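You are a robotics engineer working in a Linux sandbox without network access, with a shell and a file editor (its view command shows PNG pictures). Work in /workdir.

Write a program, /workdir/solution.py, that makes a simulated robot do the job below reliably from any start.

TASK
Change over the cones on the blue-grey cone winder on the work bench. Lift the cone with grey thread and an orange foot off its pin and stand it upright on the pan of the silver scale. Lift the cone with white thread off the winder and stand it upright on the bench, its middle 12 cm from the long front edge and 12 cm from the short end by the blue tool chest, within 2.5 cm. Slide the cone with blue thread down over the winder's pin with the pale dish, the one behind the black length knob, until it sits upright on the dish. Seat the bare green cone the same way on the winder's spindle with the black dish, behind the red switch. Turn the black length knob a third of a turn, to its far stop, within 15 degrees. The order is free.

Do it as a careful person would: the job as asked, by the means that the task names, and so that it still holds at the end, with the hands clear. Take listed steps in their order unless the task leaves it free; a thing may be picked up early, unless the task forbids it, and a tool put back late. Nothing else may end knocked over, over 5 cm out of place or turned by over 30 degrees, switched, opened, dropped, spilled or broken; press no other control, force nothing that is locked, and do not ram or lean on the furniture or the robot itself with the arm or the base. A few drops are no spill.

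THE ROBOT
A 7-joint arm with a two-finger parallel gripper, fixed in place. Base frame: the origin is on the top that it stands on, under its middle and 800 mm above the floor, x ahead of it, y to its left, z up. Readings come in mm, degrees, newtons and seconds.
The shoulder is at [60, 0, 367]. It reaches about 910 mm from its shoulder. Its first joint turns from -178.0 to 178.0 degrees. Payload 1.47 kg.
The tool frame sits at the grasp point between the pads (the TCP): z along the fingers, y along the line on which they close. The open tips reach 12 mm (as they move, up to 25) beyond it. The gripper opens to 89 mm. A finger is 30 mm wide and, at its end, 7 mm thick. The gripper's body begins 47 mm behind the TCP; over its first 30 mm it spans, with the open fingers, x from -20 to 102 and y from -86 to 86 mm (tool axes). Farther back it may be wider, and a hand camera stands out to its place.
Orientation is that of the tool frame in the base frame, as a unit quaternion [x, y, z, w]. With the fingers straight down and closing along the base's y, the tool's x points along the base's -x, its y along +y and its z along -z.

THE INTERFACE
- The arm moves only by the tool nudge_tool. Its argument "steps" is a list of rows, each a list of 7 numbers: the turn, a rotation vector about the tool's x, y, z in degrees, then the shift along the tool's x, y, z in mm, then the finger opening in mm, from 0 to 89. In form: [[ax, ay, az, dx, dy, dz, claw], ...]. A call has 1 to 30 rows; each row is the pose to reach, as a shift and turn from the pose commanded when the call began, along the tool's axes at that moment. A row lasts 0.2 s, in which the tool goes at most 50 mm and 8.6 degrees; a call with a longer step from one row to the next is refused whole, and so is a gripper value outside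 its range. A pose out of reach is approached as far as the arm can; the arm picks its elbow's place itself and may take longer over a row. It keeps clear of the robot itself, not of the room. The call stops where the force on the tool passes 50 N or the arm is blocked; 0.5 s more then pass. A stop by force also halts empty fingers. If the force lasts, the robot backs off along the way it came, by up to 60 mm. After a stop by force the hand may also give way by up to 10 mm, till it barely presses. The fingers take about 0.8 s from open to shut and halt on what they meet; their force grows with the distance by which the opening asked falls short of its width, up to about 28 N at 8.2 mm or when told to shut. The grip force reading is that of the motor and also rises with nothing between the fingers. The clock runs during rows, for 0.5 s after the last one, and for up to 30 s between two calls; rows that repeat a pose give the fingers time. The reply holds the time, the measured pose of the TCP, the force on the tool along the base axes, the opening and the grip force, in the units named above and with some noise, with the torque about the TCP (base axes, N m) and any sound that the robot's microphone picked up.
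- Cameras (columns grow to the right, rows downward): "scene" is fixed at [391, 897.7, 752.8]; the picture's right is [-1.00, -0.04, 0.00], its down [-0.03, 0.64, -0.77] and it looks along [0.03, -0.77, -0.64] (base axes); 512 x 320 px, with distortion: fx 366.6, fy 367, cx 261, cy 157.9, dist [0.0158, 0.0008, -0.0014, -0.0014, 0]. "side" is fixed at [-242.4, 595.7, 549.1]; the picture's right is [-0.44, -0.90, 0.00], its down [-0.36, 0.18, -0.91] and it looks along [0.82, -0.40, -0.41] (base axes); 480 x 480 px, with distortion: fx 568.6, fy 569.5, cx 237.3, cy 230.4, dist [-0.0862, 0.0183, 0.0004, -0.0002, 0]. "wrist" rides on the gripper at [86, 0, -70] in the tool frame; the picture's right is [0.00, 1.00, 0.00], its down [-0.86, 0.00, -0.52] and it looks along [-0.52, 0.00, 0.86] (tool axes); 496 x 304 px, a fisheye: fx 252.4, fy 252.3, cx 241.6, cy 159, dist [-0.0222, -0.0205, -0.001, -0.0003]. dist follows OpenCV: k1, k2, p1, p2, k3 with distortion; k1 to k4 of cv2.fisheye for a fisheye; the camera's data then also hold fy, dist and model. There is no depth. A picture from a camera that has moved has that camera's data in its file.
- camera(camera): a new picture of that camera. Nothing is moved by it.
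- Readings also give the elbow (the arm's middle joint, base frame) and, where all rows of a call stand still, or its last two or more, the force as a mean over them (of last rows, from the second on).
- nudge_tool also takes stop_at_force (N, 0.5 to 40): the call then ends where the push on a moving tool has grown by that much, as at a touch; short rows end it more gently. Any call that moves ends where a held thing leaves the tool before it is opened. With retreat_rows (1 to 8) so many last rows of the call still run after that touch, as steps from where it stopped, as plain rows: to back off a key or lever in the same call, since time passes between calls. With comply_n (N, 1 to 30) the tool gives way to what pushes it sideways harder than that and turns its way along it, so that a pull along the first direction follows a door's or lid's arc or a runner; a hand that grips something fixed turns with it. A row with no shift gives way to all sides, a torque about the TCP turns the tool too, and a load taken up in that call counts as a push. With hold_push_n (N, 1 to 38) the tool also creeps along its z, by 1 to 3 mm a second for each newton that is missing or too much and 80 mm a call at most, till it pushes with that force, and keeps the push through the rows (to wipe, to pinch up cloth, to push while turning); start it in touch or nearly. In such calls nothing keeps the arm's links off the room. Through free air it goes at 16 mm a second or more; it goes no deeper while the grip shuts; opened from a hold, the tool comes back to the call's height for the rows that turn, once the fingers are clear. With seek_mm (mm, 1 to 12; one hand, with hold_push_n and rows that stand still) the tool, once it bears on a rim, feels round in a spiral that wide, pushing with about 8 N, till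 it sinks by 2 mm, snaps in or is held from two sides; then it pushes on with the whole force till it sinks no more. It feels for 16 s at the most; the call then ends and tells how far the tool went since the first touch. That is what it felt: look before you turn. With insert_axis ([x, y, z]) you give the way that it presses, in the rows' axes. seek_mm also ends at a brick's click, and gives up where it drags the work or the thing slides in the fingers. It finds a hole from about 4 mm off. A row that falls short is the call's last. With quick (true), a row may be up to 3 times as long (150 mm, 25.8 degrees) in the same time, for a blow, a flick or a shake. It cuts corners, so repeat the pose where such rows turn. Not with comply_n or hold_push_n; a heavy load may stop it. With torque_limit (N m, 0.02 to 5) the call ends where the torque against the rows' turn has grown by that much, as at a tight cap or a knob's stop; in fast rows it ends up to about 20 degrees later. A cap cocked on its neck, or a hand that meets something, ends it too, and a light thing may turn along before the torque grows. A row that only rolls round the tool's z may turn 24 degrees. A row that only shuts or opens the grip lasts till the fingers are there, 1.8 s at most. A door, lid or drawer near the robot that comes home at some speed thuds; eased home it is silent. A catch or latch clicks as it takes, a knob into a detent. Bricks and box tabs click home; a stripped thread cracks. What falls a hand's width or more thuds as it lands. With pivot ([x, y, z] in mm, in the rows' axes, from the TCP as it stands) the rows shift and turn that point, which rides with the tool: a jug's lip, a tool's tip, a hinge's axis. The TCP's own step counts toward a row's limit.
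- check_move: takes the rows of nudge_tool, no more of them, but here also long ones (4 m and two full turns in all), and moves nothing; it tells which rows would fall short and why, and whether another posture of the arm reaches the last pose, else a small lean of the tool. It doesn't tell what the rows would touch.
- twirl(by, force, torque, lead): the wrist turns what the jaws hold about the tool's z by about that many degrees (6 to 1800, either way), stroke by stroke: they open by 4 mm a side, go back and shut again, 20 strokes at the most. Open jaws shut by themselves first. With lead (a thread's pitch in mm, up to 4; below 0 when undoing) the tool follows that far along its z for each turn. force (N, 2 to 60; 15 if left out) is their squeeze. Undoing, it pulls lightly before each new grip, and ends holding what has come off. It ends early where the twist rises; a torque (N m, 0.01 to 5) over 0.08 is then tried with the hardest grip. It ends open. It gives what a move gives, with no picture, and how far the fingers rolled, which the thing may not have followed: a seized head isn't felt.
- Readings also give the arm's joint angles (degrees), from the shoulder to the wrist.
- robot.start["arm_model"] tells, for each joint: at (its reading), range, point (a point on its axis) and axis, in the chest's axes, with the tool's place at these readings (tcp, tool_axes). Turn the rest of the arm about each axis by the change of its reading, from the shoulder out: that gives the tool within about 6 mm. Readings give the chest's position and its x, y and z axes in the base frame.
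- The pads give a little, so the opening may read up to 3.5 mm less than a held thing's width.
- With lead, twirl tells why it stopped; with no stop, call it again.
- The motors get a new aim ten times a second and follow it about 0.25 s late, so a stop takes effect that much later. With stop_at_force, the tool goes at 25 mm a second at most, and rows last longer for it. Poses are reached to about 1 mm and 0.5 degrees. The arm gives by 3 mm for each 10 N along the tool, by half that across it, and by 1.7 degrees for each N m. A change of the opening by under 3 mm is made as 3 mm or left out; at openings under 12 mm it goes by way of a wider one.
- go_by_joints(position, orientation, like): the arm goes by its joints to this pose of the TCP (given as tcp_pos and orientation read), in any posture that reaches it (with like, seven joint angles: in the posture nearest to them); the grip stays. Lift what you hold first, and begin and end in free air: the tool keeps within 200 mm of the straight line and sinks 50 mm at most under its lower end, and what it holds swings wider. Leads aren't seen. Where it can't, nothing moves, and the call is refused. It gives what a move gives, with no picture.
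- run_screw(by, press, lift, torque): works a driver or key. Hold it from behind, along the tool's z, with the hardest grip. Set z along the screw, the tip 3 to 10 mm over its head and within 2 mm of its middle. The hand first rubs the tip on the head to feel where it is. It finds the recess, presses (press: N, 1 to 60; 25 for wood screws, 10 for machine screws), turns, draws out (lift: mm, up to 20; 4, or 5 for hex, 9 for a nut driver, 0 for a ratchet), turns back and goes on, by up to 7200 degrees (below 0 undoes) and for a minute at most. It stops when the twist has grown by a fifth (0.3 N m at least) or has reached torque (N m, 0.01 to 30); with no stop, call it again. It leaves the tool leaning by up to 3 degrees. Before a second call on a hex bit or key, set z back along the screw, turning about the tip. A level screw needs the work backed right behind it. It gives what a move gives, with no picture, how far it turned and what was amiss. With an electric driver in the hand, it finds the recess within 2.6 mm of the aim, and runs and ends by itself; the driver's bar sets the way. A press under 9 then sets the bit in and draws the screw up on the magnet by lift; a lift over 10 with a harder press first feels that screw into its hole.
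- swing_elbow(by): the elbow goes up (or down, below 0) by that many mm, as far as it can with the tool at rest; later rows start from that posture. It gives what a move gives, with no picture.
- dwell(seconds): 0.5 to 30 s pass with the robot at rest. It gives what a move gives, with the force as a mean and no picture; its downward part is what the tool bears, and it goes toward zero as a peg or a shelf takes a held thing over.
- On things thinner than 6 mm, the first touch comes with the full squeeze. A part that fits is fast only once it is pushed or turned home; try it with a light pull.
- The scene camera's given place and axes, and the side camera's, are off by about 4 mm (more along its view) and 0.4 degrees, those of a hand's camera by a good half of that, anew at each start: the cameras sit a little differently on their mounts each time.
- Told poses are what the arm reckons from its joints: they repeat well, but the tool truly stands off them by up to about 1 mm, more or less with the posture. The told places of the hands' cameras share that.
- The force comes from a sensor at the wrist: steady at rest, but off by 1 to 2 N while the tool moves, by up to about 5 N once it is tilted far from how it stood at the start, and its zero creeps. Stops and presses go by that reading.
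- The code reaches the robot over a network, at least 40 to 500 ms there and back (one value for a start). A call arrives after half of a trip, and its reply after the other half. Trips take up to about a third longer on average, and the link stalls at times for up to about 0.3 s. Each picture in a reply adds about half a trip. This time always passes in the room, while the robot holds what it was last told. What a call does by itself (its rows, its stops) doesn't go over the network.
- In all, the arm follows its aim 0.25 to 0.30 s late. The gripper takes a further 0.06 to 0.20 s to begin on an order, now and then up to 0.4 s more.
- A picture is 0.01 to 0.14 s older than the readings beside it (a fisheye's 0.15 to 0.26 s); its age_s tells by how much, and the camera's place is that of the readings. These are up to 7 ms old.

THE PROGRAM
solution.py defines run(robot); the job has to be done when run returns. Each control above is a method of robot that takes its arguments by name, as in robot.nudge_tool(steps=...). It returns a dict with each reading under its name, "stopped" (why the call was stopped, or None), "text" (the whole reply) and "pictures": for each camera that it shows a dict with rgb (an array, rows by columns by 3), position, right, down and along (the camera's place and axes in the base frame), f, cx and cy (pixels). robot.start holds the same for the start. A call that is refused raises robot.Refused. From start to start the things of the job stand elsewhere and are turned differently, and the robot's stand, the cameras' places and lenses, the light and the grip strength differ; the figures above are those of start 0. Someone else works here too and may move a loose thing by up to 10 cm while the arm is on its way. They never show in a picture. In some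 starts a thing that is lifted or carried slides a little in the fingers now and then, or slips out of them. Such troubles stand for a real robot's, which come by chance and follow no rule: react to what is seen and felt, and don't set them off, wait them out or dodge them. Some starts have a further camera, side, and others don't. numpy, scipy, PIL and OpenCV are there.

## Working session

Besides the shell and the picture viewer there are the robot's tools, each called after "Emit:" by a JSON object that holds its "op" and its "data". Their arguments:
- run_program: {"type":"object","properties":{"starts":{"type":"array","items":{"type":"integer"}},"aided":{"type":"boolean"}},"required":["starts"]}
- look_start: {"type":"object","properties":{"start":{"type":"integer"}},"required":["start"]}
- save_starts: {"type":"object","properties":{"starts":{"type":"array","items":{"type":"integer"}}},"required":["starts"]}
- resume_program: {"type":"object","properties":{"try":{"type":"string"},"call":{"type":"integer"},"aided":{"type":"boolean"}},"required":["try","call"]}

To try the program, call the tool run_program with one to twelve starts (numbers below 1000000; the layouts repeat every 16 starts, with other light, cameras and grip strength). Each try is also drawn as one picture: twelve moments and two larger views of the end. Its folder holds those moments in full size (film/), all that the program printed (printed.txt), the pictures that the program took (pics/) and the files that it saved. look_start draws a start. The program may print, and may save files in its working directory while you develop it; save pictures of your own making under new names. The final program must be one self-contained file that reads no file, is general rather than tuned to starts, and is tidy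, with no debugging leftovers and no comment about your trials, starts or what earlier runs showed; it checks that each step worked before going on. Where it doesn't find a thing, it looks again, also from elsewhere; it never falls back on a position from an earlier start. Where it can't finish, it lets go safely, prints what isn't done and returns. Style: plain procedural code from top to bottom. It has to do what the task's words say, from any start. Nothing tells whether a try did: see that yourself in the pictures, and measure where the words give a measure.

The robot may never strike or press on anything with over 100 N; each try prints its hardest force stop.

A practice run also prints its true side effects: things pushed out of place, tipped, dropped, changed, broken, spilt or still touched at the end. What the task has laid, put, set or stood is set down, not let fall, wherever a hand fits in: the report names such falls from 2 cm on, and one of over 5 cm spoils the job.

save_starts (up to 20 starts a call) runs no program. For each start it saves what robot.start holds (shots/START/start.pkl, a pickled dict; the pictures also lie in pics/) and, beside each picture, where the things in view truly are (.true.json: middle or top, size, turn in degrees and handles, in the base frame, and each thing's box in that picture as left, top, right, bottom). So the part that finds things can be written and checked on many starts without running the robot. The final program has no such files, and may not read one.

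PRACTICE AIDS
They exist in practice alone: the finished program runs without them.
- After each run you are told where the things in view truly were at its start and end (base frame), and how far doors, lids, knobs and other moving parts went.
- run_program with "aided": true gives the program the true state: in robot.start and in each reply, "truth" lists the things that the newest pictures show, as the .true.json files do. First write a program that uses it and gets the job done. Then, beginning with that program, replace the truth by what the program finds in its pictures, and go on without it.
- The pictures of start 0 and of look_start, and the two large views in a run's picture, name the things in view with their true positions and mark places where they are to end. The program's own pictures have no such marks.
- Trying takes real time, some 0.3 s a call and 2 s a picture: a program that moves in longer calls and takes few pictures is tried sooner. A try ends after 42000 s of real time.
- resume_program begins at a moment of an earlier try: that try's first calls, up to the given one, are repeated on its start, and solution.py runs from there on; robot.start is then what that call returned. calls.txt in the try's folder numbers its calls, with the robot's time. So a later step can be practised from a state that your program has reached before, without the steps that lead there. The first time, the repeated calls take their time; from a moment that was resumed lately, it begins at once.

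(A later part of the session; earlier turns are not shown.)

Emit:
{"op": "run_program", "data": {"starts": [6001,6102,6203,6300,7000,7101,7202,7303,7408,7509,7610,7711]}}

```text
start 6001: the program ran to its end; ended at 212 s after 127 calls; force stops 0; side effects: none; picture: runs/015_start6001/film.png
truly, at the start (base frame, mm): wound bobbin cone middle [629.0, 99.0, 169.0], turned -135.0 degrees; bench scale pan top [296.0, 157.0, 18.0], turned -135.0 degrees; thread cone middle [749.0, 219.0, 163.0], turned -135.0 degrees; thread cone middle [457.0, 409.0, 84.0], turned 50.0 degrees; winder supply pin top [749.0, 219.0, 79.0], turned -135.0 degrees; empty cone middle [304.0, 375.0, 84.0], turned -135.0 degrees; winder spindle seat top [629.0, 99.0, 85.0], turned -135.0 degrees; winder length dial middle [675.0, 315.0, 88.0], turned to 0.0 degrees (shut 0.0, open 120.0); bench scale tare button middle [183.0, 192.0, 19.0], slid to -0.0 (shut 0.0, open 2.0)
truly, at the end (base frame, mm): wound bobbin cone middle [296.0, 156.0, 102.0], turned -113.0 degrees; bench scale pan top [296.0, 157.0, 18.0], turned -135.0 degrees; thread cone middle [484.0, 542.0, 84.0], turned -108.0 degrees; work bench top top [120.0, 21.0, 0.0], turned -135.0 degrees; thread cone middle [748.0, 218.0, 163.0], turned 21.0 degrees; winder supply pin top [749.0, 219.0, 79.0], turned -135.0 degrees; empty cone middle [630.0, 98.0, 169.0], turned 175.0 degrees; winder spindle seat top [629.0, 99.0, 85.0], turned -135.0 degrees; winder length dial middle [675.0, 315.0, 88.0], turned to 120.0 degrees (shut 0.0, open 120.0); winder switch middle [527.0, 166.0, 88.0], turned to 0.0 degrees (shut 0.0, open 60.0); bench scale middle [283.0, 170.0, 9.0], turned -135.0 degrees
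truly, parts that move: winder length dial turns from 0 (shut) to 120 (open) degrees: 0 at the start, 0 to 120 on the way, 120 at the end; bench scale tare button slides from 0 (shut) to 2 (open) mm: -0 at the start, -0 to -0 on the way, -0 at the end; winder switch turns from 0 (shut) to 60 (open) degrees: 0 at the start, 0 to 0 on the way, 0 at the end; gauge plunger slides from 0 (shut) to 50 (open) mm: 49.8 at the start, 49.8 to 49.8 on the way, 49.8 at the end; thickness gauge needle turns from -5 (shut) to 305 (open) degrees: 298.8 at the start, 298.8 to 298.8 on the way, 298.8 at the end; winder spindle turns from 0 (shut) to 360 (open) degrees: 0 at the start, -0.9 to 0 on the way, -0.2 at the end; bench power switch turns from 0 (shut) to 90 (open) degrees: 90 at the start, 90 to 90 on the way, 90 at the end
The cones are changed over and the length knob is at its stop.

start 6102: the program ran to its end; ended at 215 s after 127 calls; force stops 0; side effects: none; picture: runs/015_start6102/film.png
truly, at the start (base frame, mm): wound bobbin cone middle [665.0, 64.0, 169.0], turned -135.0 degrees; bench scale pan top [331.0, 122.0, 18.0], turned -135.0 degrees; thread cone middle [791.0, 184.0, 163.0], turned -40.0 degrees; work bench top top [156.0, -14.0, 0.0], turned -135.0 degrees; thread cone middle [449.0, 407.0, 84.0], turned -164.0 degrees; winder supply pin top [785.0, 184.0, 79.0], turned -135.0 degrees; empty cone middle [339.0, 339.0, 84.0], turned -135.0 degrees; winder spindle seat top [665.0, 64.0, 85.0], turned -135.0 degrees; winder length dial middle [711.0, 279.0, 88.0], turned to 0.0 degrees (shut 0.0, open 120.0); gauge plunger middle [325.0, -113.0, 183.0], slid to 49.8 (shut 0.0, open 50.0); winder switch middle [562.0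, 131.0, 88.0], turned to 0.0 degrees (shut 0.0, open 60.0); winder spindle middle [665.0, 64.0, 98.0], turned to 0.0 degrees (shut 0.0, open 360.0)
truly, at the end (base frame, mm): wound bobbin cone middle [333.0, 118.0, 102.0], turned -118.0 degrees; bench scale pan top [331.0, 122.0, 18.0], turned -135.0 degrees; thread cone middle [521.0, 508.0, 84.0], turned -46.0 degrees; work bench top top [156.0, -14.0, 0.0], turned -135.0 degrees; thread cone middle [785.0, 184.0, 163.0], turned 168.0 degrees; winder supply pin top [785.0, 184.0, 79.0], turned -135.0 degrees; empty cone middle [664.0, 62.0, 169.0], turned 180.0 degrees; winder spindle seat top [665.0, 64.0, 85.0], turned -135.0 degrees; winder length dial middle [711.0, 279.0, 88.0], turned to 120.0 degrees (shut 0.0, open 120.0); winder switch middle [562.0, 131.0, 88.0], turned to 0.0 degrees (shut 0.0, open 60.0); bench scale middle [318.0, 134.0, 9.0], turned -135.0 degrees
truly, parts that move: winder length dial turns from 0 (shut) to 120 (open) degrees: 0 at the start, 0 to 120 on the way, 120 at the end; gauge plunger slides from 0 (shut) to 50 (open) mm: 49.8 at the start, 49.8 to 49.8 on the way, 49.8 at the end; winder switch turns from 0 (shut) to 60 (open) degrees: 0 at the start, 0 to 0 on the way, 0 at the end; winder spindle turns from 0 (shut) to 360 (open) degrees: 0 at the start, -0.8 to 0 on the way, -0.5 at the end; bench scale tare button slides from 0 (shut) to 2 (open) mm: -0 at the start, -0 to -0 on the way, -0 at the end; thickness gauge needle turns from -5 (shut) to 305 (open) degrees: 298.8 at the start, 298.8 to 298.8 on the way, 298.8 at the end; bench power switch turns from 0 (shut) to 90 (open) degrees: 90 at the start, 90 to 90 on the way, 90 at the end
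The cones are changed over and the length knob is at its stop.

start 6203: the program ran to its end; ended at 245 s after 148 calls; force stops 0; side effects: none; picture: runs/015_start6203/film.png
truly, at the start (base frame, mm): wound bobbin cone middle [665.0, 134.0, 169.0], turned -135.0 degrees; bench scale pan top [331.0, 192.0, 18.0], turned -135.0 degrees; thread cone middle [785.0, 255.0, 163.0], turned -135.0 degrees; work bench top top [156.0, 57.0, 0.0], turned -135.0 degrees; thread cone middle [490.0, 436.0, 84.0], turned -101.0 degrees; winder supply pin top [785.0, 255.0, 79.0], turned -135.0 degrees; empty cone middle [317.0, 426.0, 84.0], turned 137.0 degrees; winder spindle seat top [665.0, 134.0, 85.0], turned -135.0 degrees; winder length dial middle [711.0, 350.0, 88.0], turned to 0.0 degrees (shut 0.0, open 120.0); bench scale tare button middle [218.0, 227.0, 19.0], slid to -0.0 (shut 0.0, open 2.0)
truly, at the end (base frame, mm): wound bobbin cone middle [332.0, 191.0, 102.0], turned -113.0 degrees; bench scale pan top [331.0, 192.0, 18.0], turned -135.0 degrees; thread cone middle [523.0, 578.0, 84.0], turned -100.0 degrees; work bench top top [156.0, 57.0, 0.0], turned -135.0 degrees; thread cone middle [784.0, 256.0, 163.0], turned -108.0 degrees; winder supply pin top [785.0, 255.0, 79.0], turned -135.0 degrees; empty cone middle [666.0, 135.0, 169.0], turned 90.0 degrees; winder spindle seat top [665.0, 134.0, 85.0], turned -135.0 degrees; winder length dial middle [711.0, 350.0, 88.0], turned to 120.0 degrees (shut 0.0, open 120.0); winder switch middle [562.0, 202.0, 88.0], turned to 0.0 degrees (shut 0.0, open 60.0); bench scale middle [318.0, 205.0, 9.0], turned -135.0 degrees
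truly, parts that move: winder length dial turns from 0 (shut) to 120 (open) degrees: 0 at the start, 0 to 120 on the way, 120 at the end; bench scale tare button slides from 0 (shut) to 2 (open) mm: -0 at the start, -0 to -0 on the way, -0 at the end; winder switch turns from 0 (shut) to 60 (open) degrees: 0 at the start, 0 to 0 on the way, 0 at the end; gauge plunger slides from 0 (shut) to 50 (open) mm: 49.8 at the start, 49.8 to 49.8 on the way, 49.8 at the end; thickness gauge needle turns from -5 (shut) to 305 (open) degrees: 298.8 at the start, 298.8 to 298.8 on the way, 298.8 at the end; winder spindle turns from 0 (shut) to 360 (open) degrees: 0 at the start, -0.7 to 0 on the way, -0.7 at the end; bench power switch turns from 0 (shut) to 90 (open) degrees: 90 at the start, 90 to 90 on the way, 90 at the end
Trouble: the blue cone slipped out of the fingers.
The cones are changed over and the length knob is at its stop.

start 6300: the program ran to its end; ended at 244 s after 127 calls; force stops 0; side effects: none; picture: runs/015_start6300/film.png
truly, at the start (base frame, mm): wound bobbin cone middle [594.0, 64.0, 169.0], turned -135.0 degrees; bench scale pan top [260.0, 122.0, 18.0], turned -135.0 degrees; thread cone middle [714.0, 184.0, 163.0], turned -135.0 degrees; work bench top top [85.0, -14.0, 0.0], turned -135.0 degrees; thread cone middle [458.0, 334.0, 84.0], turned -130.0 degrees; winder supply pin top [714.0, 184.0, 79.0], turned -135.0 degrees; empty cone middle [286.0, 319.0, 84.0], turned 141.0 degrees; winder spindle seat top [594.0, 64.0, 85.0], turned -135.0 degrees; winder length dial middle [640.0, 279.0, 88.0], turned to 0.0 degrees (shut 0.0, open 120.0); gauge plunger middle [255.0, -113.0, 183.0], slid to 49.8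 (shut 0.0, open 50.0); bench power switch middle [509.0, -311.0, 144.0], turned to 90.0 degrees (shut 0.0, open 90.0); winder plug middle [564.0, -211.0, 70.0], turned -135.0 degrees; winder spindle middle [594.0, 64.0, 98.0], turned to 0.0 degrees (shut 0.0, open 360.0); cone winder cord middle [574.0, -112.0, 9.0]; winder switch middle [491.0, 131.0, 88.0], turned to 0.0 degrees (shut 0.0, open 60.0); rubber stamp middle [318.0, -332.0, 39.0], turned -45.0 degrees
truly, at the end (base frame, mm): wound bobbin cone middle [261.0, 120.0, 102.0], turned -111.0 degrees; bench scale pan top [260.0, 122.0, 18.0], turned -135.0 degrees; thread cone middle [453.0, 509.0, 84.0], turned -100.0 degrees; thread cone middle [716.0, 182.0, 163.0], turned -153.0 degrees; winder supply pin top [714.0, 184.0, 79.0], turned -135.0 degrees; empty cone middle [594.0, 62.0, 169.0], turned 93.0 degrees; winder spindle seat top [594.0, 64.0, 85.0], turned -135.0 degrees; winder length dial middle [640.0, 279.0, 88.0], turned to 120.0 degrees (shut 0.0, open 120.0); winder switch middle [491.0, 131.0, 88.0], turned to 0.0 degrees (shut 0.0, open 60.0); bench scale middle [247.0, 134.0, 9.0], turned -135.0 degrees
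truly, parts that move: winder length dial turns from 0 (shut) to 120 (open) degrees: 0 at the start, 0 to 120 on the way, 120 at the end; gauge plunger slides from 0 (shut) to 50 (open) mm: 49.8 at the start, 49.8 to 49.8 on the way, 49.8 at the end; bench power switch turns from 0 (shut) to 90 (open) degrees: 90 at the start, 90 to 90 on the way, 90 at the end; winder spindle turns from 0 (shut) to 360 (open) degrees: 0 at the start, -0.9 to 0 on the way, -0.9 at the end; winder switch turns from 0 (shut) to 60 (open) degrees: 0 at the start, 0 to 0 on the way, 0 at the end; bench scale tare button slides from 0 (shut) to 2 (open) mm: -0 at the start, -0 to -0 on the way, -0 at the end; thickness gauge needle turns from -5 (shut) to 305 (open) degrees: 298.8 at the start, 298.8 to 298.8 on the way, 298.8 at the end
The cones are changed over and the length knob is at its stop.

start 7000: the program ran to its end; ended at 212 s after 128 calls; force stops 0; side effects: none; picture: runs/015_start7000/film.png
truly, at the start (base frame, mm): wound bobbin cone middle [629.0, 99.0, 169.0], turned -135.0 degrees; bench scale pan top [296.0, 157.0, 18.0], turned -135.0 degrees; thread cone middle [749.0, 219.0, 163.0], turned -135.0 degrees; work bench top top [120.0, 21.0, 0.0], turned -135.0 degrees; thread cone middle [411.0, 436.0, 84.0], turned 119.0 degrees; winder supply pin top [749.0, 219.0, 79.0], turned -135.0 degrees; empty cone middle [304.0, 375.0, 84.0], turned -135.0 degrees; winder spindle seat top [629.0, 99.0, 85.0], turned -135.0 degrees; winder length dial middle [675.0, 315.0, 88.0], turned to 0.0 degrees (shut 0.0, open 120.0); gauge plunger middle [290.0, -78.0, 183.0], slid to 49.8 (shut 0.0, open 50.0); winder switch middle [527.0,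 166.0, 88.0], turned to 0.0 degrees (shut 0.0, open 60.0); winder spindle middle [629.0, 99.0, 98.0], turned to 0.0 degrees (shut 0.0, open 360.0); bench power switch middle [545.0, -276.0, 144.0], turned to 90.0 degrees (shut 0.0, open 90.0); winder plug middle [600.0, -175.0, 70.0], turned -135.0 degrees; bench scale middle [283.0, 170.0, 9.0], turned -135.0 degrees; cone winder cord middle [609.0, -77.0, 9.0]
truly, at the end (base frame, mm): wound bobbin cone middle [297.0, 158.0, 102.0], turned -112.0 degrees; bench scale pan top [296.0, 157.0, 18.0], turned -135.0 degrees; thread cone middle [487.0, 545.0, 84.0], turned -141.0 degrees; work bench top top [120.0, 21.0, 0.0], turned -135.0 degrees; thread cone middle [751.0, 221.0, 163.0], turned 88.0 degrees; winder supply pin top [749.0, 219.0, 79.0], turned -135.0 degrees; empty cone middle [630.0, 100.0, 169.0], turned 175.0 degrees; winder spindle seat top [629.0, 99.0, 85.0], turned -135.0 degrees; winder length dial middle [675.0, 315.0, 88.0], turned to 120.0 degrees (shut 0.0, open 120.0); winder switch middle [527.0, 166.0, 88.0], turned to 0.0 degrees (shut 0.0, open 60.0); bench scale middle [283.0, 170.0, 9.0], turned -135.0 degrees
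truly, parts that move: winder length dial turns from 0 (shut) to 120 (open) degrees: 0 at the start, 0 to 120 on the way, 120 at the end; gauge plunger slides from 0 (shut) to 50 (open) mm: 49.8 at the start, 49.8 to 49.8 on the way, 49.8 at the end; winder switch turns from 0 (shut) to 60 (open) degrees: 0 at the start, 0 to 0 on the way, 0 at the end; winder spindle turns from 0 (shut) to 360 (open) degrees: 0 at the start, -0.7 to 0 on the way, -0.7 at the end; bench power switch turns from 0 (shut) to 90 (open) degrees: 90 at the start, 90 to 90 on the way, 90 at the end; bench scale tare button slides from 0 (shut) to 2 (open) mm: -0 at the start, -0 to -0 on the way, -0 at the end; thickness gauge needle turns from -5 (shut) to 305 (open) degrees: 298.8 at the start, 298.8 to 298.8 on the way, 298.8 at the end
The cones are changed over and the length knob is at its stop.

start 7101: the program ran to its end; ended at 217 s after 128 calls; force stops 0; side effects: none; picture: runs/015_start7101/film.png
truly, at the start (base frame, mm): wound bobbin cone middle [629.0, 99.0, 169.0], turned -135.0 degrees; bench scale pan top [296.0, 157.0, 18.0], turned -135.0 degrees; thread cone middle [749.0, 219.0, 163.0], turned -135.0 degrees; work bench top top [120.0, 21.0, 0.0], turned -135.0 degrees; thread cone middle [467.0, 382.0, 84.0], turned -135.0 degrees; winder supply pin top [749.0, 219.0, 79.0], turned -135.0 degrees; empty cone middle [331.0, 351.0, 84.0], turned 33.0 degrees; winder spindle seat top [629.0, 99.0, 85.0], turned -135.0 degrees; winder length dial middle [675.0, 315.0, 88.0], turned to 0.0 degrees (shut 0.0, open 120.0); gauge plunger middle [290.0, -78.0, 183.0], slid to 49.8 (shut 0.0, open 50.0); bench power switch middle [545.0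, -276.0, 144.0], turned to 90.0 degrees (shut 0.0, open 90.0); winder spindle middle [629.0, 99.0, 98.0], turned to 0.0 degrees (shut 0.0, open 360.0); winder plug middle [600.0, -175.0, 70.0], turned -135.0 degrees; winder switch middle [527.0, 166.0, 88.0], turned to 0.0 degrees (shut 0.0, open 60.0); cone winder cord middle [609.0, -77.0, 9.0]
truly, at the end (base frame, mm): wound bobbin cone middle [295.0, 155.0, 102.0], turned -113.0 degrees; bench scale pan top [296.0, 157.0, 18.0], turned -135.0 degrees; thread cone middle [487.0, 542.0, 84.0], turned -101.0 degrees; work bench top top [120.0, 21.0, 0.0], turned -135.0 degrees; thread cone middle [749.0, 219.0, 163.0], turned -161.0 degrees; winder supply pin top [749.0, 219.0, 79.0], turned -135.0 degrees; empty cone middle [630.0, 99.0, 169.0], turned -5.0 degrees; winder spindle seat top [629.0, 99.0, 85.0], turned -135.0 degrees; winder length dial middle [675.0, 315.0, 88.0], turned to 120.0 degrees (shut 0.0, open 120.0); winder switch middle [527.0, 166.0, 88.0], turned to 0.0 degrees (shut 0.0, open 60.0); bench scale middle [283.0, 170.0, 9.0], turned -135.0 degrees
truly, parts that move: winder length dial turns from 0 (shut) to 120 (open) degrees: 0 at the start, 0 to 120 on the way, 120 at the end; gauge plunger slides from 0 (shut) to 50 (open) mm: 49.8 at the start, 49.8 to 49.8 on the way, 49.8 at the end; bench power switch turns from 0 (shut) to 90 (open) degrees: 90 at the start, 90 to 90 on the way, 90 at the end; winder spindle turns from 0 (shut) to 360 (open) degrees: 0 at the start, -3.4 to 0 on the way, -3.3 at the end; winder switch turns from 0 (shut) to 60 (open) degrees: 0 at the start, 0 to 0 on the way, 0 at the end; bench scale tare button slides from 0 (shut) to 2 (open) mm: -0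 at the start, -0 to -0 on the way, -0 at the end; thickness gauge needle turns from -5 (shut) to 305 (open) degrees: 298.8 at the start, 298.8 to 298.8 on the way, 298.8 at the end
The cones are changed over and the length knob is at its stop.

start 7202: the program ran to its end; ended at 215 s after 128 calls; force stops 0; side effects: none; picture: runs/015_start7202/film.png
truly, at the start (base frame, mm): wound bobbin cone middle [629.0, 99.0, 169.0], turned -135.0 degrees; bench scale pan top [296.0, 157.0, 18.0], turned -135.0 degrees; thread cone middle [749.0, 219.0, 163.0], turned -135.0 degrees; work bench top top [120.0, 21.0, 0.0], turned -135.0 degrees; thread cone middle [435.0, 426.0, 84.0], turned -52.0 degrees; winder supply pin top [749.0, 219.0, 79.0], turned -135.0 degrees; empty cone middle [304.0, 375.0, 84.0], turned -135.0 degrees; winder spindle seat top [629.0, 99.0, 85.0], turned -135.0 degrees; winder length dial middle [675.0, 315.0, 88.0], turned to 0.0 degrees (shut 0.0, open 120.0); winder switch middle [527.0, 166.0, 88.0], turned to 0.0 degrees (shut 0.0, open 60.0)
truly, at the end (base frame, mm): wound bobbin cone middle [298.0, 158.0, 102.0], turned -111.0 degrees; bench scale pan top [296.0, 157.0, 18.0], turned -135.0 degrees; thread cone middle [488.0, 544.0, 84.0], turned -136.0 degrees; work bench top top [120.0, 21.0, 0.0], turned -135.0 degrees; thread cone middle [750.0, 219.0, 163.0], turned -83.0 degrees; winder supply pin top [749.0, 219.0, 79.0], turned -135.0 degrees; empty cone middle [630.0, 98.0, 169.0], turned 174.0 degrees; winder spindle seat top [629.0, 99.0, 85.0], turned -135.0 degrees; winder length dial middle [675.0, 315.0, 88.0], turned to 120.0 degrees (shut 0.0, open 120.0); winder switch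 middle [527.0, 166.0, 88.0], turned to 0.0 degrees (shut 0.0, open 60.0); bench scale middle [283.0, 170.0, 9.0], turned -135.0 degrees
truly, parts that move: winder length dial turns from 0 (shut) to 120 (open) degrees: 0 at the start, 0 to 120 on the way, 120 at the end; winder switch turns from 0 (shut) to 60 (open) degrees: 0 at the start, 0 to 0 on the way, 0 at the end; bench scale tare button slides from 0 (shut) to 2 (open) mm: -0 at the start, -0 to -0 on the way, -0 at the end; gauge plunger slides from 0 (shut) to 50 (open) mm: 49.8 at the start, 49.8 to 49.8 on the way, 49.8 at the end; thickness gauge needle turns from -5 (shut) to 305 (open) degrees: 298.8 at the start, 298.8 to 298.8 on the way, 298.8 at the end; winder spindle turns from 0 (shut) to 360 (open) degrees: 0 at the start, 0 to 0.2 on the way, 0.2 at the end; bench power switch turns from 0 (shut) to 90 (open) degrees: 90 at the start, 90 to 90 on the way, 90 at the end
The cones are changed over and the length knob is at its stop.

start 7303: the program ran to its end; ended at 231 s after 122 calls; force stops 0; side effects: none; picture: runs/015_start7303/film.png
truly, at the start (base frame, mm): wound bobbin cone middle [629.0, 99.0, 169.0], turned -135.0 degrees; bench scale pan top [296.0, 157.0, 18.0], turned -135.0 degrees; thread cone middle [727.0, 170.0, 162.0], turned 43.0 degrees; work bench top top [120.0, 21.0, 0.0], turned -135.0 degrees; thread cone middle [467.0, 382.0, 84.0], turned -135.0 degrees; winder supply pin top [750.0, 219.0, 79.0], turned -135.0 degrees; empty cone middle [348.0, 331.0, 84.0], turned -151.0 degrees; winder spindle seat top [629.0, 99.0, 85.0], turned -135.0 degrees; winder length dial middle [675.0, 315.0, 88.0], turned to 0.0 degrees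 (shut 0.0, open 120.0); winder switch middle [527.0, 166.0, 88.0], turned to 0.0 degrees (shut 0.0, open 60.0)
truly, at the end (base frame, mm): wound bobbin cone middle [294.0, 158.0, 102.0], turned -111.0 degrees; bench scale pan top [296.0, 157.0, 18.0], turned -135.0 degrees; thread cone middle [486.0, 544.0, 84.0], turned 99.0 degrees; work bench top top [120.0, 21.0, 0.0], turned -135.0 degrees; thread cone middle [748.0, 222.0, 163.0], turned -160.0 degrees; winder supply pin top [750.0, 219.0, 79.0], turned -135.0 degrees; empty cone middle [631.0, 98.0, 169.0], turned 175.0 degrees; winder spindle seat top [629.0, 99.0, 85.0], turned -135.0 degrees; winder length dial middle [675.0, 315.0, 88.0], turned to 120.0 degrees (shut 0.0, open 120.0); winder switch middle [527.0, 166.0, 88.0], turned to 0.0 degrees (shut 0.0, open 60.0); bench scale middle [283.0, 170.0, 9.0], turned -135.0 degrees
truly, parts that move: winder length dial turns from 0 (shut) to 120 (open) degrees: 0 at the start, 0 to 120 on the way, 120 at the end; winder switch turns from 0 (shut) to 60 (open) degrees: 0 at the start, 0 to 0 on the way, 0 at the end; bench scale tare button slides from 0 (shut) to 2 (open) mm: -0 at the start, -0 to -0 on the way, -0 at the end; gauge plunger slides from 0 (shut) to 50 (open) mm: 49.8 at the start, 49.8 to 49.8 on the way, 49.8 at the end; thickness gauge needle turns from -5 (shut) to 305 (open) degrees: 298.8 at the start, 298.8 to 298.8 on the way, 298.8 at the end; winder spindle turns from 0 (shut) to 360 (open) degrees: 0 at the start, -1 to 0.1 on the way, -1 at the end; bench power switch turns from 0 (shut) to 90 (open) degrees: 90 at the start, 90 to 90 on the way, 90 at the end
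The cones are changed over and the length knob is at its stop.

start 7408: the program ran to its end; ended at 242 s after 144 calls; force stops 0; side effects: cone tipped; picture: runs/015_start7408/film.png
truly, at the start (base frame, mm): wound bobbin cone middle [665.0, 64.0, 169.0], turned -135.0 degrees; bench scale pan top [331.0, 122.0, 18.0], turned -135.0 degrees; thread cone middle [785.0, 184.0, 163.0], turned -135.0 degrees; work bench top top [156.0, -14.0, 0.0], turned -135.0 degrees; thread cone middle [480.0, 385.0, 84.0], turned -57.0 degrees; winder supply pin top [785.0, 184.0, 79.0], turned -135.0 degrees; empty cone middle [298.0, 375.0, 84.0], turned 54.0 degrees; winder spindle seat top [665.0, 64.0, 85.0], turned -135.0 degrees; winder length dial middle [711.0, 279.0, 88.0], turned to 0.0 degrees (shut 0.0, open 120.0); winder switch middle [562.0, 131.0, 88.0], turned to 0.0 degrees (shut 0.0, open 60.0); bench scale middle [318.0, 134.0, 9.0], turned -135.0 degrees; bench scale tare button middle [218.0, 156.0, 19.0], slid to -0.0 (shut 0.0, open 2.0)
truly, at the end (base frame, mm): wound bobbin cone middle [331.0, 122.0, 102.0], turned -117.0 degrees; bench scale pan top [331.0, 122.0, 18.0], turned -135.0 degrees; thread cone middle [691.0, 496.0, 24.0], turned -68.0 degrees; work bench top top [156.0, -14.0, 0.0], turned -135.0 degrees; thread cone middle [786.0, 185.0, 163.0], turned -86.0 degrees; winder supply pin top [785.0, 184.0, 79.0], turned -135.0 degrees; empty cone middle [663.0, 63.0, 169.0], turned -41.0 degrees; winder spindle seat top [665.0, 64.0, 85.0], turned -135.0 degrees; winder length dial middle [711.0, 279.0, 88.0], turned to 120.0 degrees (shut 0.0, open 120.0); winder switch middle [562.0, 131.0, 88.0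], turned to 0.0 degrees (shut 0.0, open 60.0); bench scale middle [318.0, 134.0, 9.0], turned -135.0 degrees
truly, parts that move: winder length dial turns from 0 (shut) to 120 (open) degrees: 0 at the start, 0 to 120 on the way, 120 at the end; winder switch turns from 0 (shut) to 60 (open) degrees: 0 at the start, 0 to 0 on the way, 0 at the end; bench scale tare button slides from 0 (shut) to 2 (open) mm: -0 at the start, -0 to -0 on the way, -0 at the end; gauge plunger slides from 0 (shut) to 50 (open) mm: 49.8 at the start, 49.8 to 49.8 on the way, 49.8 at the end; thickness gauge needle turns from -5 (shut) to 305 (open) degrees: 298.8 at the start, 298.8 to 298.8 on the way, 298.8 at the end; winder spindle turns from 0 (shut) to 360 (open) degrees: 0 at the start, 0 to 1.1 on the way, 1.1 at the end; bench power switch turns from 0 (shut) to 90 (open) degrees: 90 at the start, 90 to 90 on the way, 90 at the end
Trouble: the white cone slipped out of the fingers.
Trouble: the green cone slipped out of the fingers.
Trouble: there is no room to take the white cone.
Trouble: there is no room to take the white cone.
Trouble: there is no room to take the white cone.
Trouble: there is no room to take the white cone.
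Trouble: there is no room to take the white cone.
Trouble: there is no room to take the white cone.
Trouble: there is no room to take the white cone.
Trouble: there is no room to take the white cone.
Not done: white cone.

start 7509: the program ran to its end; ended at 252 s after 134 calls; force stops 0; side effects: none; picture: runs/015_start7509/film.png
truly, at the start (base frame, mm): wound bobbin cone middle [665.0, 64.0, 169.0], turned -135.0 degrees; bench scale pan top [331.0, 122.0, 18.0], turned -135.0 degrees; thread cone middle [785.0, 184.0, 163.0], turned -135.0 degrees; work bench top top [156.0, -14.0, 0.0], turned -135.0 degrees; thread cone middle [502.0, 347.0, 84.0], turned -135.0 degrees; winder supply pin top [785.0, 184.0, 79.0], turned -135.0 degrees; empty cone middle [363.0, 317.0, 84.0], turned 44.0 degrees; winder spindle seat top [665.0, 64.0, 85.0], turned -135.0 degrees; winder length dial middle [711.0, 279.0, 88.0], turned to 0.0 degrees (shut 0.0, open 120.0); gauge plunger middle [325.0, -113.0, 183.0], slid to 49.8 (shut 0.0, open 50.0); winder switch middle [562.0, 131.0, 88.0], turned to 0.0 degrees (shut 0.0, open 60.0); winder spindle middle [665.0, 64.0, 98.0], turned to 0.0 degrees (shut 0.0, open 360.0); winder plug middle [635.0, -211.0, 70.0], turned -135.0 degrees; bench power switch middle [580.0, -311.0, 144.0], turned to 90.0 degrees (shut 0.0, open 90.0); cone winder cord middle [645.0, -112.0, 9.0]; bench scale middle [318.0, 134.0, 9.0], turned -135.0 degrees
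truly, at the end (base frame, mm): wound bobbin cone middle [332.0, 120.0, 102.0], turned -117.0 degrees; bench scale pan top [331.0, 122.0, 18.0], turned -135.0 degrees; thread cone middle [521.0, 508.0, 84.0], turned -103.0 degrees; work bench top top [156.0, -14.0, 0.0], turned -135.0 degrees; thread cone middle [786.0, 183.0, 163.0], turned -163.0 degrees; winder supply pin top [785.0, 184.0, 79.0], turned -135.0 degrees; empty cone middle [666.0, 63.0, 169.0], turned -8.0 degrees; winder spindle seat top [665.0, 64.0, 85.0], turned -135.0 degrees; winder length dial middle [711.0, 279.0, 88.0], turned to 120.0 degrees (shut 0.0, open 120.0); winder switch middle [562.0, 131.0, 88.0], turned to 0.0 degrees (shut 0.0, open 60.0); bench scale middle [318.0, 134.0, 9.0], turned -135.0 degrees
truly, parts that move: winder length dial turns from 0 (shut) to 120 (open) degrees: 0 at the start, 0 to 120 on the way, 120 at the end; gauge plunger slides from 0 (shut) to 50 (open) mm: 49.8 at the start, 49.8 to 49.8 on the way, 49.8 at the end; winder switch turns from 0 (shut) to 60 (open) degrees: 0 at the start, 0 to 0 on the way, 0 at the end; winder spindle turns from 0 (shut) to 360 (open) degrees: 0 at the start, -0.3 to 0 on the way, -0.3 at the end; bench power switch turns from 0 (shut) to 90 (open) degrees: 90 at the start, 90 to 90 on the way, 90 at the end; bench scale tare button slides from 0 (shut) to 2 (open) mm: -0 at the start, -0 to -0 on the way, -0 at the end; thickness gauge needle turns from -5 (shut) to 305 (open) degrees: 298.8 at the start, 298.8 to 298.8 on the way, 298.8 at the end
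The cones are changed over and the length knob is at its stop.

start 7610: the program ran to its end; ended at 222 s after 128 calls; force stops 0; side effects: none; picture: runs/015_start7610/film.png
truly, at the start (base frame, mm): wound bobbin cone middle [665.0, 64.0, 169.0], turned -135.0 degrees; bench scale pan top [331.0, 122.0, 18.0], turned -135.0 degrees; thread cone middle [785.0, 184.0, 163.0], turned -135.0 degrees; work bench top top [156.0, -14.0, 0.0], turned -135.0 degrees; thread cone middle [473.0, 384.0, 84.0], turned -131.0 degrees; winder supply pin top [785.0, 184.0, 79.0], turned -135.0 degrees; empty cone middle [351.0, 339.0, 84.0], turned 47.0 degrees; winder spindle seat top [665.0, 64.0, 85.0], turned -135.0 degrees; winder length dial middle [711.0, 279.0, 88.0], turned to 0.0 degrees (shut 0.0, open 120.0); gauge plunger middle [325.0, -113.0, 183.0], slid to 49.8 (shut 0.0, open 50.0); winder switch middle [562.0, 131.0, 88.0], turned to 0.0 degrees (shut 0.0, open 60.0); winder spindle middle [665.0, 64.0, 98.0], turned to 0.0 degrees (shut 0.0, open 360.0); bench scale middle [318.0, 134.0, 9.0], turned -135.0 degrees; bench scale tare button middle [218.0, 156.0, 19.0], slid to -0.0 (shut 0.0, open 2.0); winder plug middle [635.0, -211.0, 70.0], turned -135.0 degrees; cone winder cord middle [645.0, -112.0, 9.0]
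truly, at the end (base frame, mm): wound bobbin cone middle [332.0, 122.0, 102.0], turned -118.0 degrees; bench scale pan top [331.0, 122.0, 18.0], turned -135.0 degrees; thread cone middle [523.0, 509.0, 84.0], turned -124.0 degrees; work bench top top [156.0, -14.0, 0.0], turned -135.0 degrees; thread cone middle [786.0, 185.0, 163.0], turned -156.0 degrees; winder supply pin top [785.0, 184.0, 79.0], turned -135.0 degrees; empty cone middle [666.0, 64.0, 169.0], turned 3.0 degrees; winder spindle seat top [665.0, 64.0, 85.0], turned -135.0 degrees; winder length dial middle [711.0, 279.0, 88.0], turned to 120.0 degrees (shut 0.0, open 120.0); winder switch middle [562.0, 131.0, 88.0], turned to 0.0 degrees (shut 0.0, open 60.0); bench scale middle [318.0, 134.0, 9.0], turned -135.0 degrees
truly, parts that move: winder length dial turns from 0 (shut) to 120 (open) degrees: 0 at the start, 0 to 120 on the way, 120 at the end; gauge plunger slides from 0 (shut) to 50 (open) mm: 49.8 at the start, 49.8 to 49.8 on the way, 49.8 at the end; winder switch turns from 0 (shut) to 60 (open) degrees: 0 at the start, 0 to 0 on the way, 0 at the end; winder spindle turns from 0 (shut) to 360 (open) degrees: 0 at the start, -1.7 to 0 on the way, -1.7 at the end; bench scale tare button slides from 0 (shut) to 2 (open) mm: -0 at the start, -0 to -0 on the way, -0 at the end; thickness gauge needle turns from -5 (shut) to 305 (open) degrees: 298.8 at the start, 298.8 to 298.8 on the way, 298.8 at the end; bench power switch turns from 0 (shut) to 90 (open) degrees: 90 at the start, 90 to 90 on the way, 90 at the end
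The cones are changed over and the length knob is at its stop.

start 7711: the program ran to its end; ended at 214 s after 124 calls; force stops 0; side effects: none; picture: runs/015_start7711/film.png
truly, at the start (base frame, mm): wound bobbin cone middle [665.0, 134.0, 169.0], turned -135.0 degrees; bench scale pan top [331.0, 192.0, 18.0], turned -135.0 degrees; thread cone middle [740.0, 216.0, 162.0], turned 139.0 degrees; work bench top top [156.0, 57.0, 0.0], turned -135.0 degrees; thread cone middle [502.0, 395.0, 84.0], turned -83.0 degrees; winder supply pin top [785.0, 255.0, 79.0], turned -135.0 degrees; empty cone middle [339.0, 410.0, 84.0], turned -135.0 degrees; winder spindle seat top [665.0, 134.0, 85.0], turned -135.0 degrees; winder length dial middle [711.0, 350.0, 88.0], turned to 0.0 degrees (shut 0.0, open 120.0); gauge plunger middle [325.0, -42.0, 183.0], slid to 49.8 (shut 0.0, open 50.0); thickness gauge needle middle [299.0, -20.0, 135.0], turned to 298.8 degrees (shut -5.0, open 305.0); winder switch middle [562.0, 202.0, 88.0], turned to 0.0 degrees (shut 0.0, open 60.0); bench scale middle [318.0, 205.0, 9.0], turned -135.0 degrees; bench scale tare button middle [218.0, 227.0, 19.0], slid to -0.0 (shut 0.0, open 2.0)
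truly, at the end (base frame, mm): wound bobbin cone middle [330.0, 190.0, 102.0], turned -114.0 degrees; bench scale pan top [331.0, 192.0, 18.0], turned -135.0 degrees; thread cone middle [521.0, 577.0, 84.0], turned 171.0 degrees; work bench top top [156.0, 57.0, 0.0], turned -135.0 degrees; thread cone middle [788.0, 253.0, 163.0], turned -105.0 degrees; winder supply pin top [785.0, 255.0, 79.0], turned -135.0 degrees; empty cone middle [666.0, 133.0, 169.0], turned -179.0 degrees; winder spindle seat top [665.0, 134.0, 85.0], turned -135.0 degrees; winder length dial middle [711.0, 350.0, 88.0], turned to 120.0 degrees (shut 0.0, open 120.0); winder switch middle [562.0, 202.0, 88.0], turned to 0.0 degrees (shut 0.0, open 60.0); bench scale middle [318.0, 205.0, 9.0], turned -135.0 degrees
truly, parts that move: winder length dial turns from 0 (shut) to 120 (open) degrees: 0 at the start, 0 to 120 on the way, 120 at the end; gauge plunger slides from 0 (shut) to 50 (open) mm: 49.8 at the start, 49.8 to 49.8 on the way, 49.8 at the end; thickness gauge needle turns from -5 (shut) to 305 (open) degrees: 298.8 at the start, 298.8 to 298.8 on the way, 298.8 at the end; winder switch turns from 0 (shut) to 60 (open) degrees: 0 at the start, 0 to 0 on the way, 0 at the end; bench scale tare button slides from 0 (shut) to 2 (open) mm: -0 at the start, -0 to -0 on the way, -0 at the end; winder spindle turns from 0 (shut) to 360 (open) degrees: 0 at the start, -0.9 to 0 on the way, -0.9 at the end; bench power switch turns from 0 (shut) to 90 (open) degrees: 90 at the start, 90 to 90 on the way, 90 at the end
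The cones are changed over and the length knob is at its stop.
```

View /workdir/runs/015_start7408/film.png

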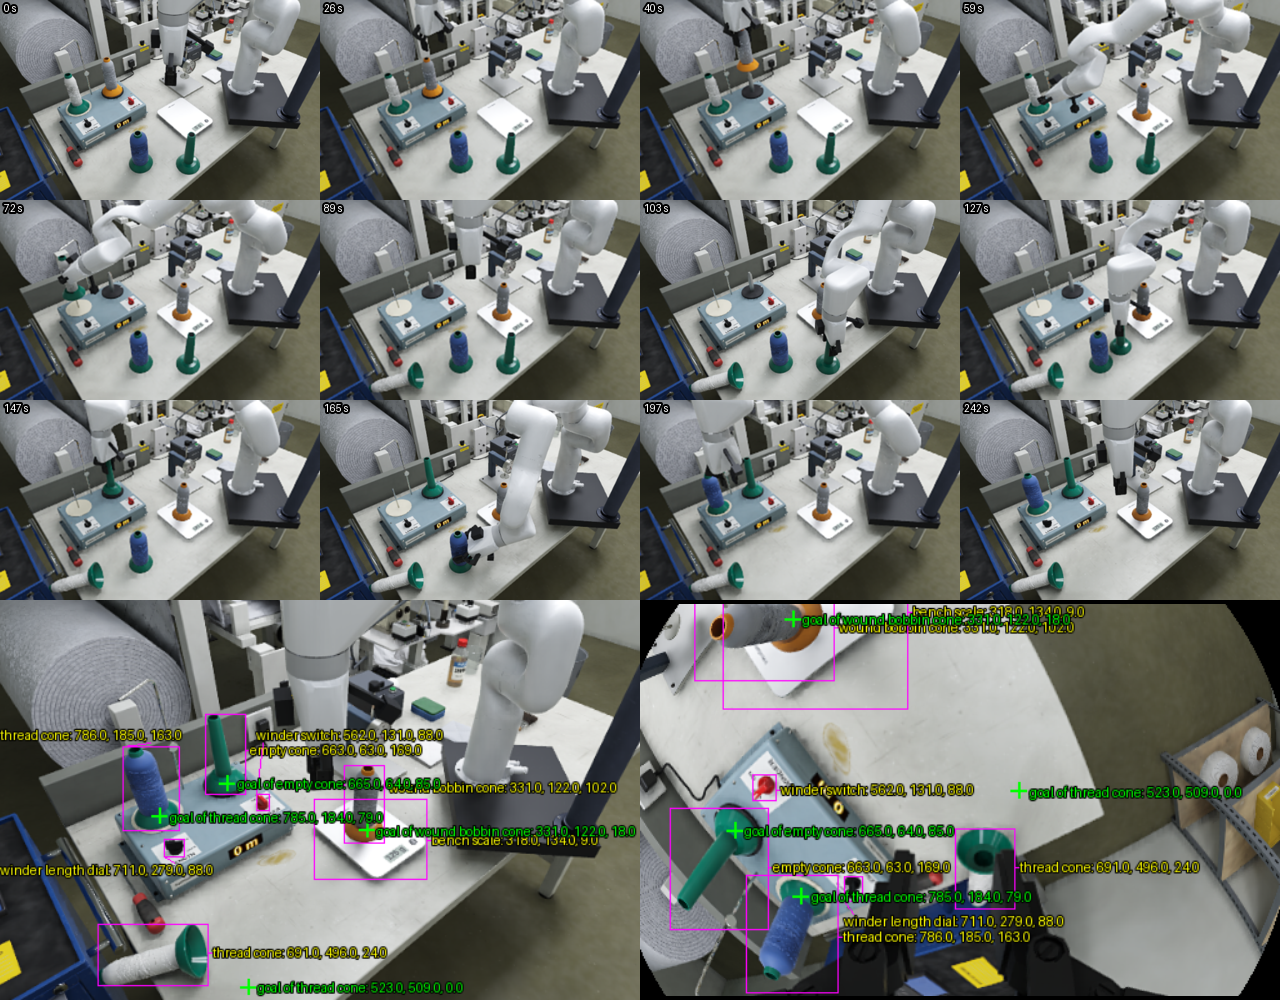

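```bash
cd /workdir && cp solution.py final_v1.py && ls runs/015_start7408 runs/015_start7408/pics | head -120 && cut -c1-170 runs/015_start7408/calls.txt | sed -n 28,80p
```

```text
runs/015_start7408:
calls.txt
film
film.png
pics
printed.txt
solution.py

runs/015_start7408/pics:
000_scene.json
000_scene.png
000_side.json
000_side.png
000_wrist.json
000_wrist.png
005_wrist.json
005_wrist.png
008_wrist.json
008_wrist.png
011_wrist.json
011_wrist.png
013_wrist.json
013_wrist.png
016_wrist.json
016_wrist.png
017_wrist.json
017_wrist.png
019_wrist.json
019_wrist.png
020_wrist.json
020_wrist.png
024_scene.json
024_scene.png
025_wrist.json
025_wrist.png
030_wrist.json
030_wrist.png
032_wrist.json
032_wrist.png
036_wrist.json
036_wrist.png
040_wrist.json
040_wrist.png
042_wrist.json
042_wrist.png
043_wrist.json
043_wrist.png
046_wrist.json
046_wrist.png
047_wrist.json
047_wrist.png
051_scene.json
051_scene.png
052_wrist.json
052_wrist.png
056_wrist.json
056_wrist.png
058_wrist.json
058_wrist.png
061_wrist.json
061_wrist.png
068_wrist.json
068_wrist.png
070_wrist.json
070_wrist.png
073_wrist.json
073_wrist.png
074_wrist.json
074_wrist.png
076_wrist.json
076_wrist.png
077_wrist.json
077_wrist.png
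081_scene.json
081_scene.png
082_wrist.json
082_wrist.png
085_wrist.json
085_wrist.png
089_wrist.json
089_wrist.png
091_wrist.json
091_wrist.png
094_wrist.json
094_wrist.png
095_wrist.json
095_wrist.png
097_wrist.json
097_wrist.png
098_wrist.json
098_wrist.png
102_scene.json
102_scene.png
103_wrist.json
103_wrist.png
106_wrist.json
106_wrist.png
109_wrist.json
109_wrist.png
114_wrist.json
114_wrist.png
117_wrist.json
117_wrist.png
120_wrist.json
120_wrist.png
121_wrist.json
121_wrist.png
123_wrist.json
123_wrist.png
124_wrist.json
124_wrist.png
128_scene.json
128_scene.png
129_wrist.json
129_wrist.png
132_wrist.json
132_wrist.png
134_wrist.json
134_wrist.png
137_wrist.json
28 45.3 s nudge_tool
29 48.5 s nudge_tool
30 48.9 s camera
31 50.2 s nudge_tool
32 52.0 s nudge_tool
33 52.4 s camera
34 55.7 s nudge_tool
35 56.0 s camera
36 56.6 s camera
37 58.8 s nudge_tool
38 59.1 s camera
39 59.7 s camera
40 60.9 s nudge_tool
41 65.0 s nudge_tool
42 65.3 s camera
43 66.0 s camera
44 67.8 s nudge_tool
45 71.6 s nudge_tool
46 72.0 s camera
47 75.0 s nudge_tool
48 75.4 s camera
49 77.1 s nudge_tool
50 77.5 s camera
51 78.7 s swing_elbow
52 82.2 s nudge_tool
53 86.2 s nudge_tool
54 88.8 s nudge_tool
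55 89.2 s camera
56 90.9 s nudge_tool
57 91.2 s camera
58 93.8 s nudge_tool
59 94.2 s camera
60 94.7 s camera
61 96.2 s nudge_tool
62 96.6 s camera
63 97.1 s camera
64 98.4 s nudge_tool
65 102.2 s nudge_tool
66 102.6 s camera
67 103.7 s camera
68 105.0 s nudge_tool
69 107.4 s nudge_tool
70 107.8 s camera
71 110.4 s nudge_tool
72 112.6 s nudge_tool
73 113.0 s camera
74 114.9 s nudge_tool
75 115.2 s camera
76 118.1 s nudge_tool
77 118.5 s camera
78 119.0 s camera
79 120.5 s nudge_tool
80 120.9 s camera
```

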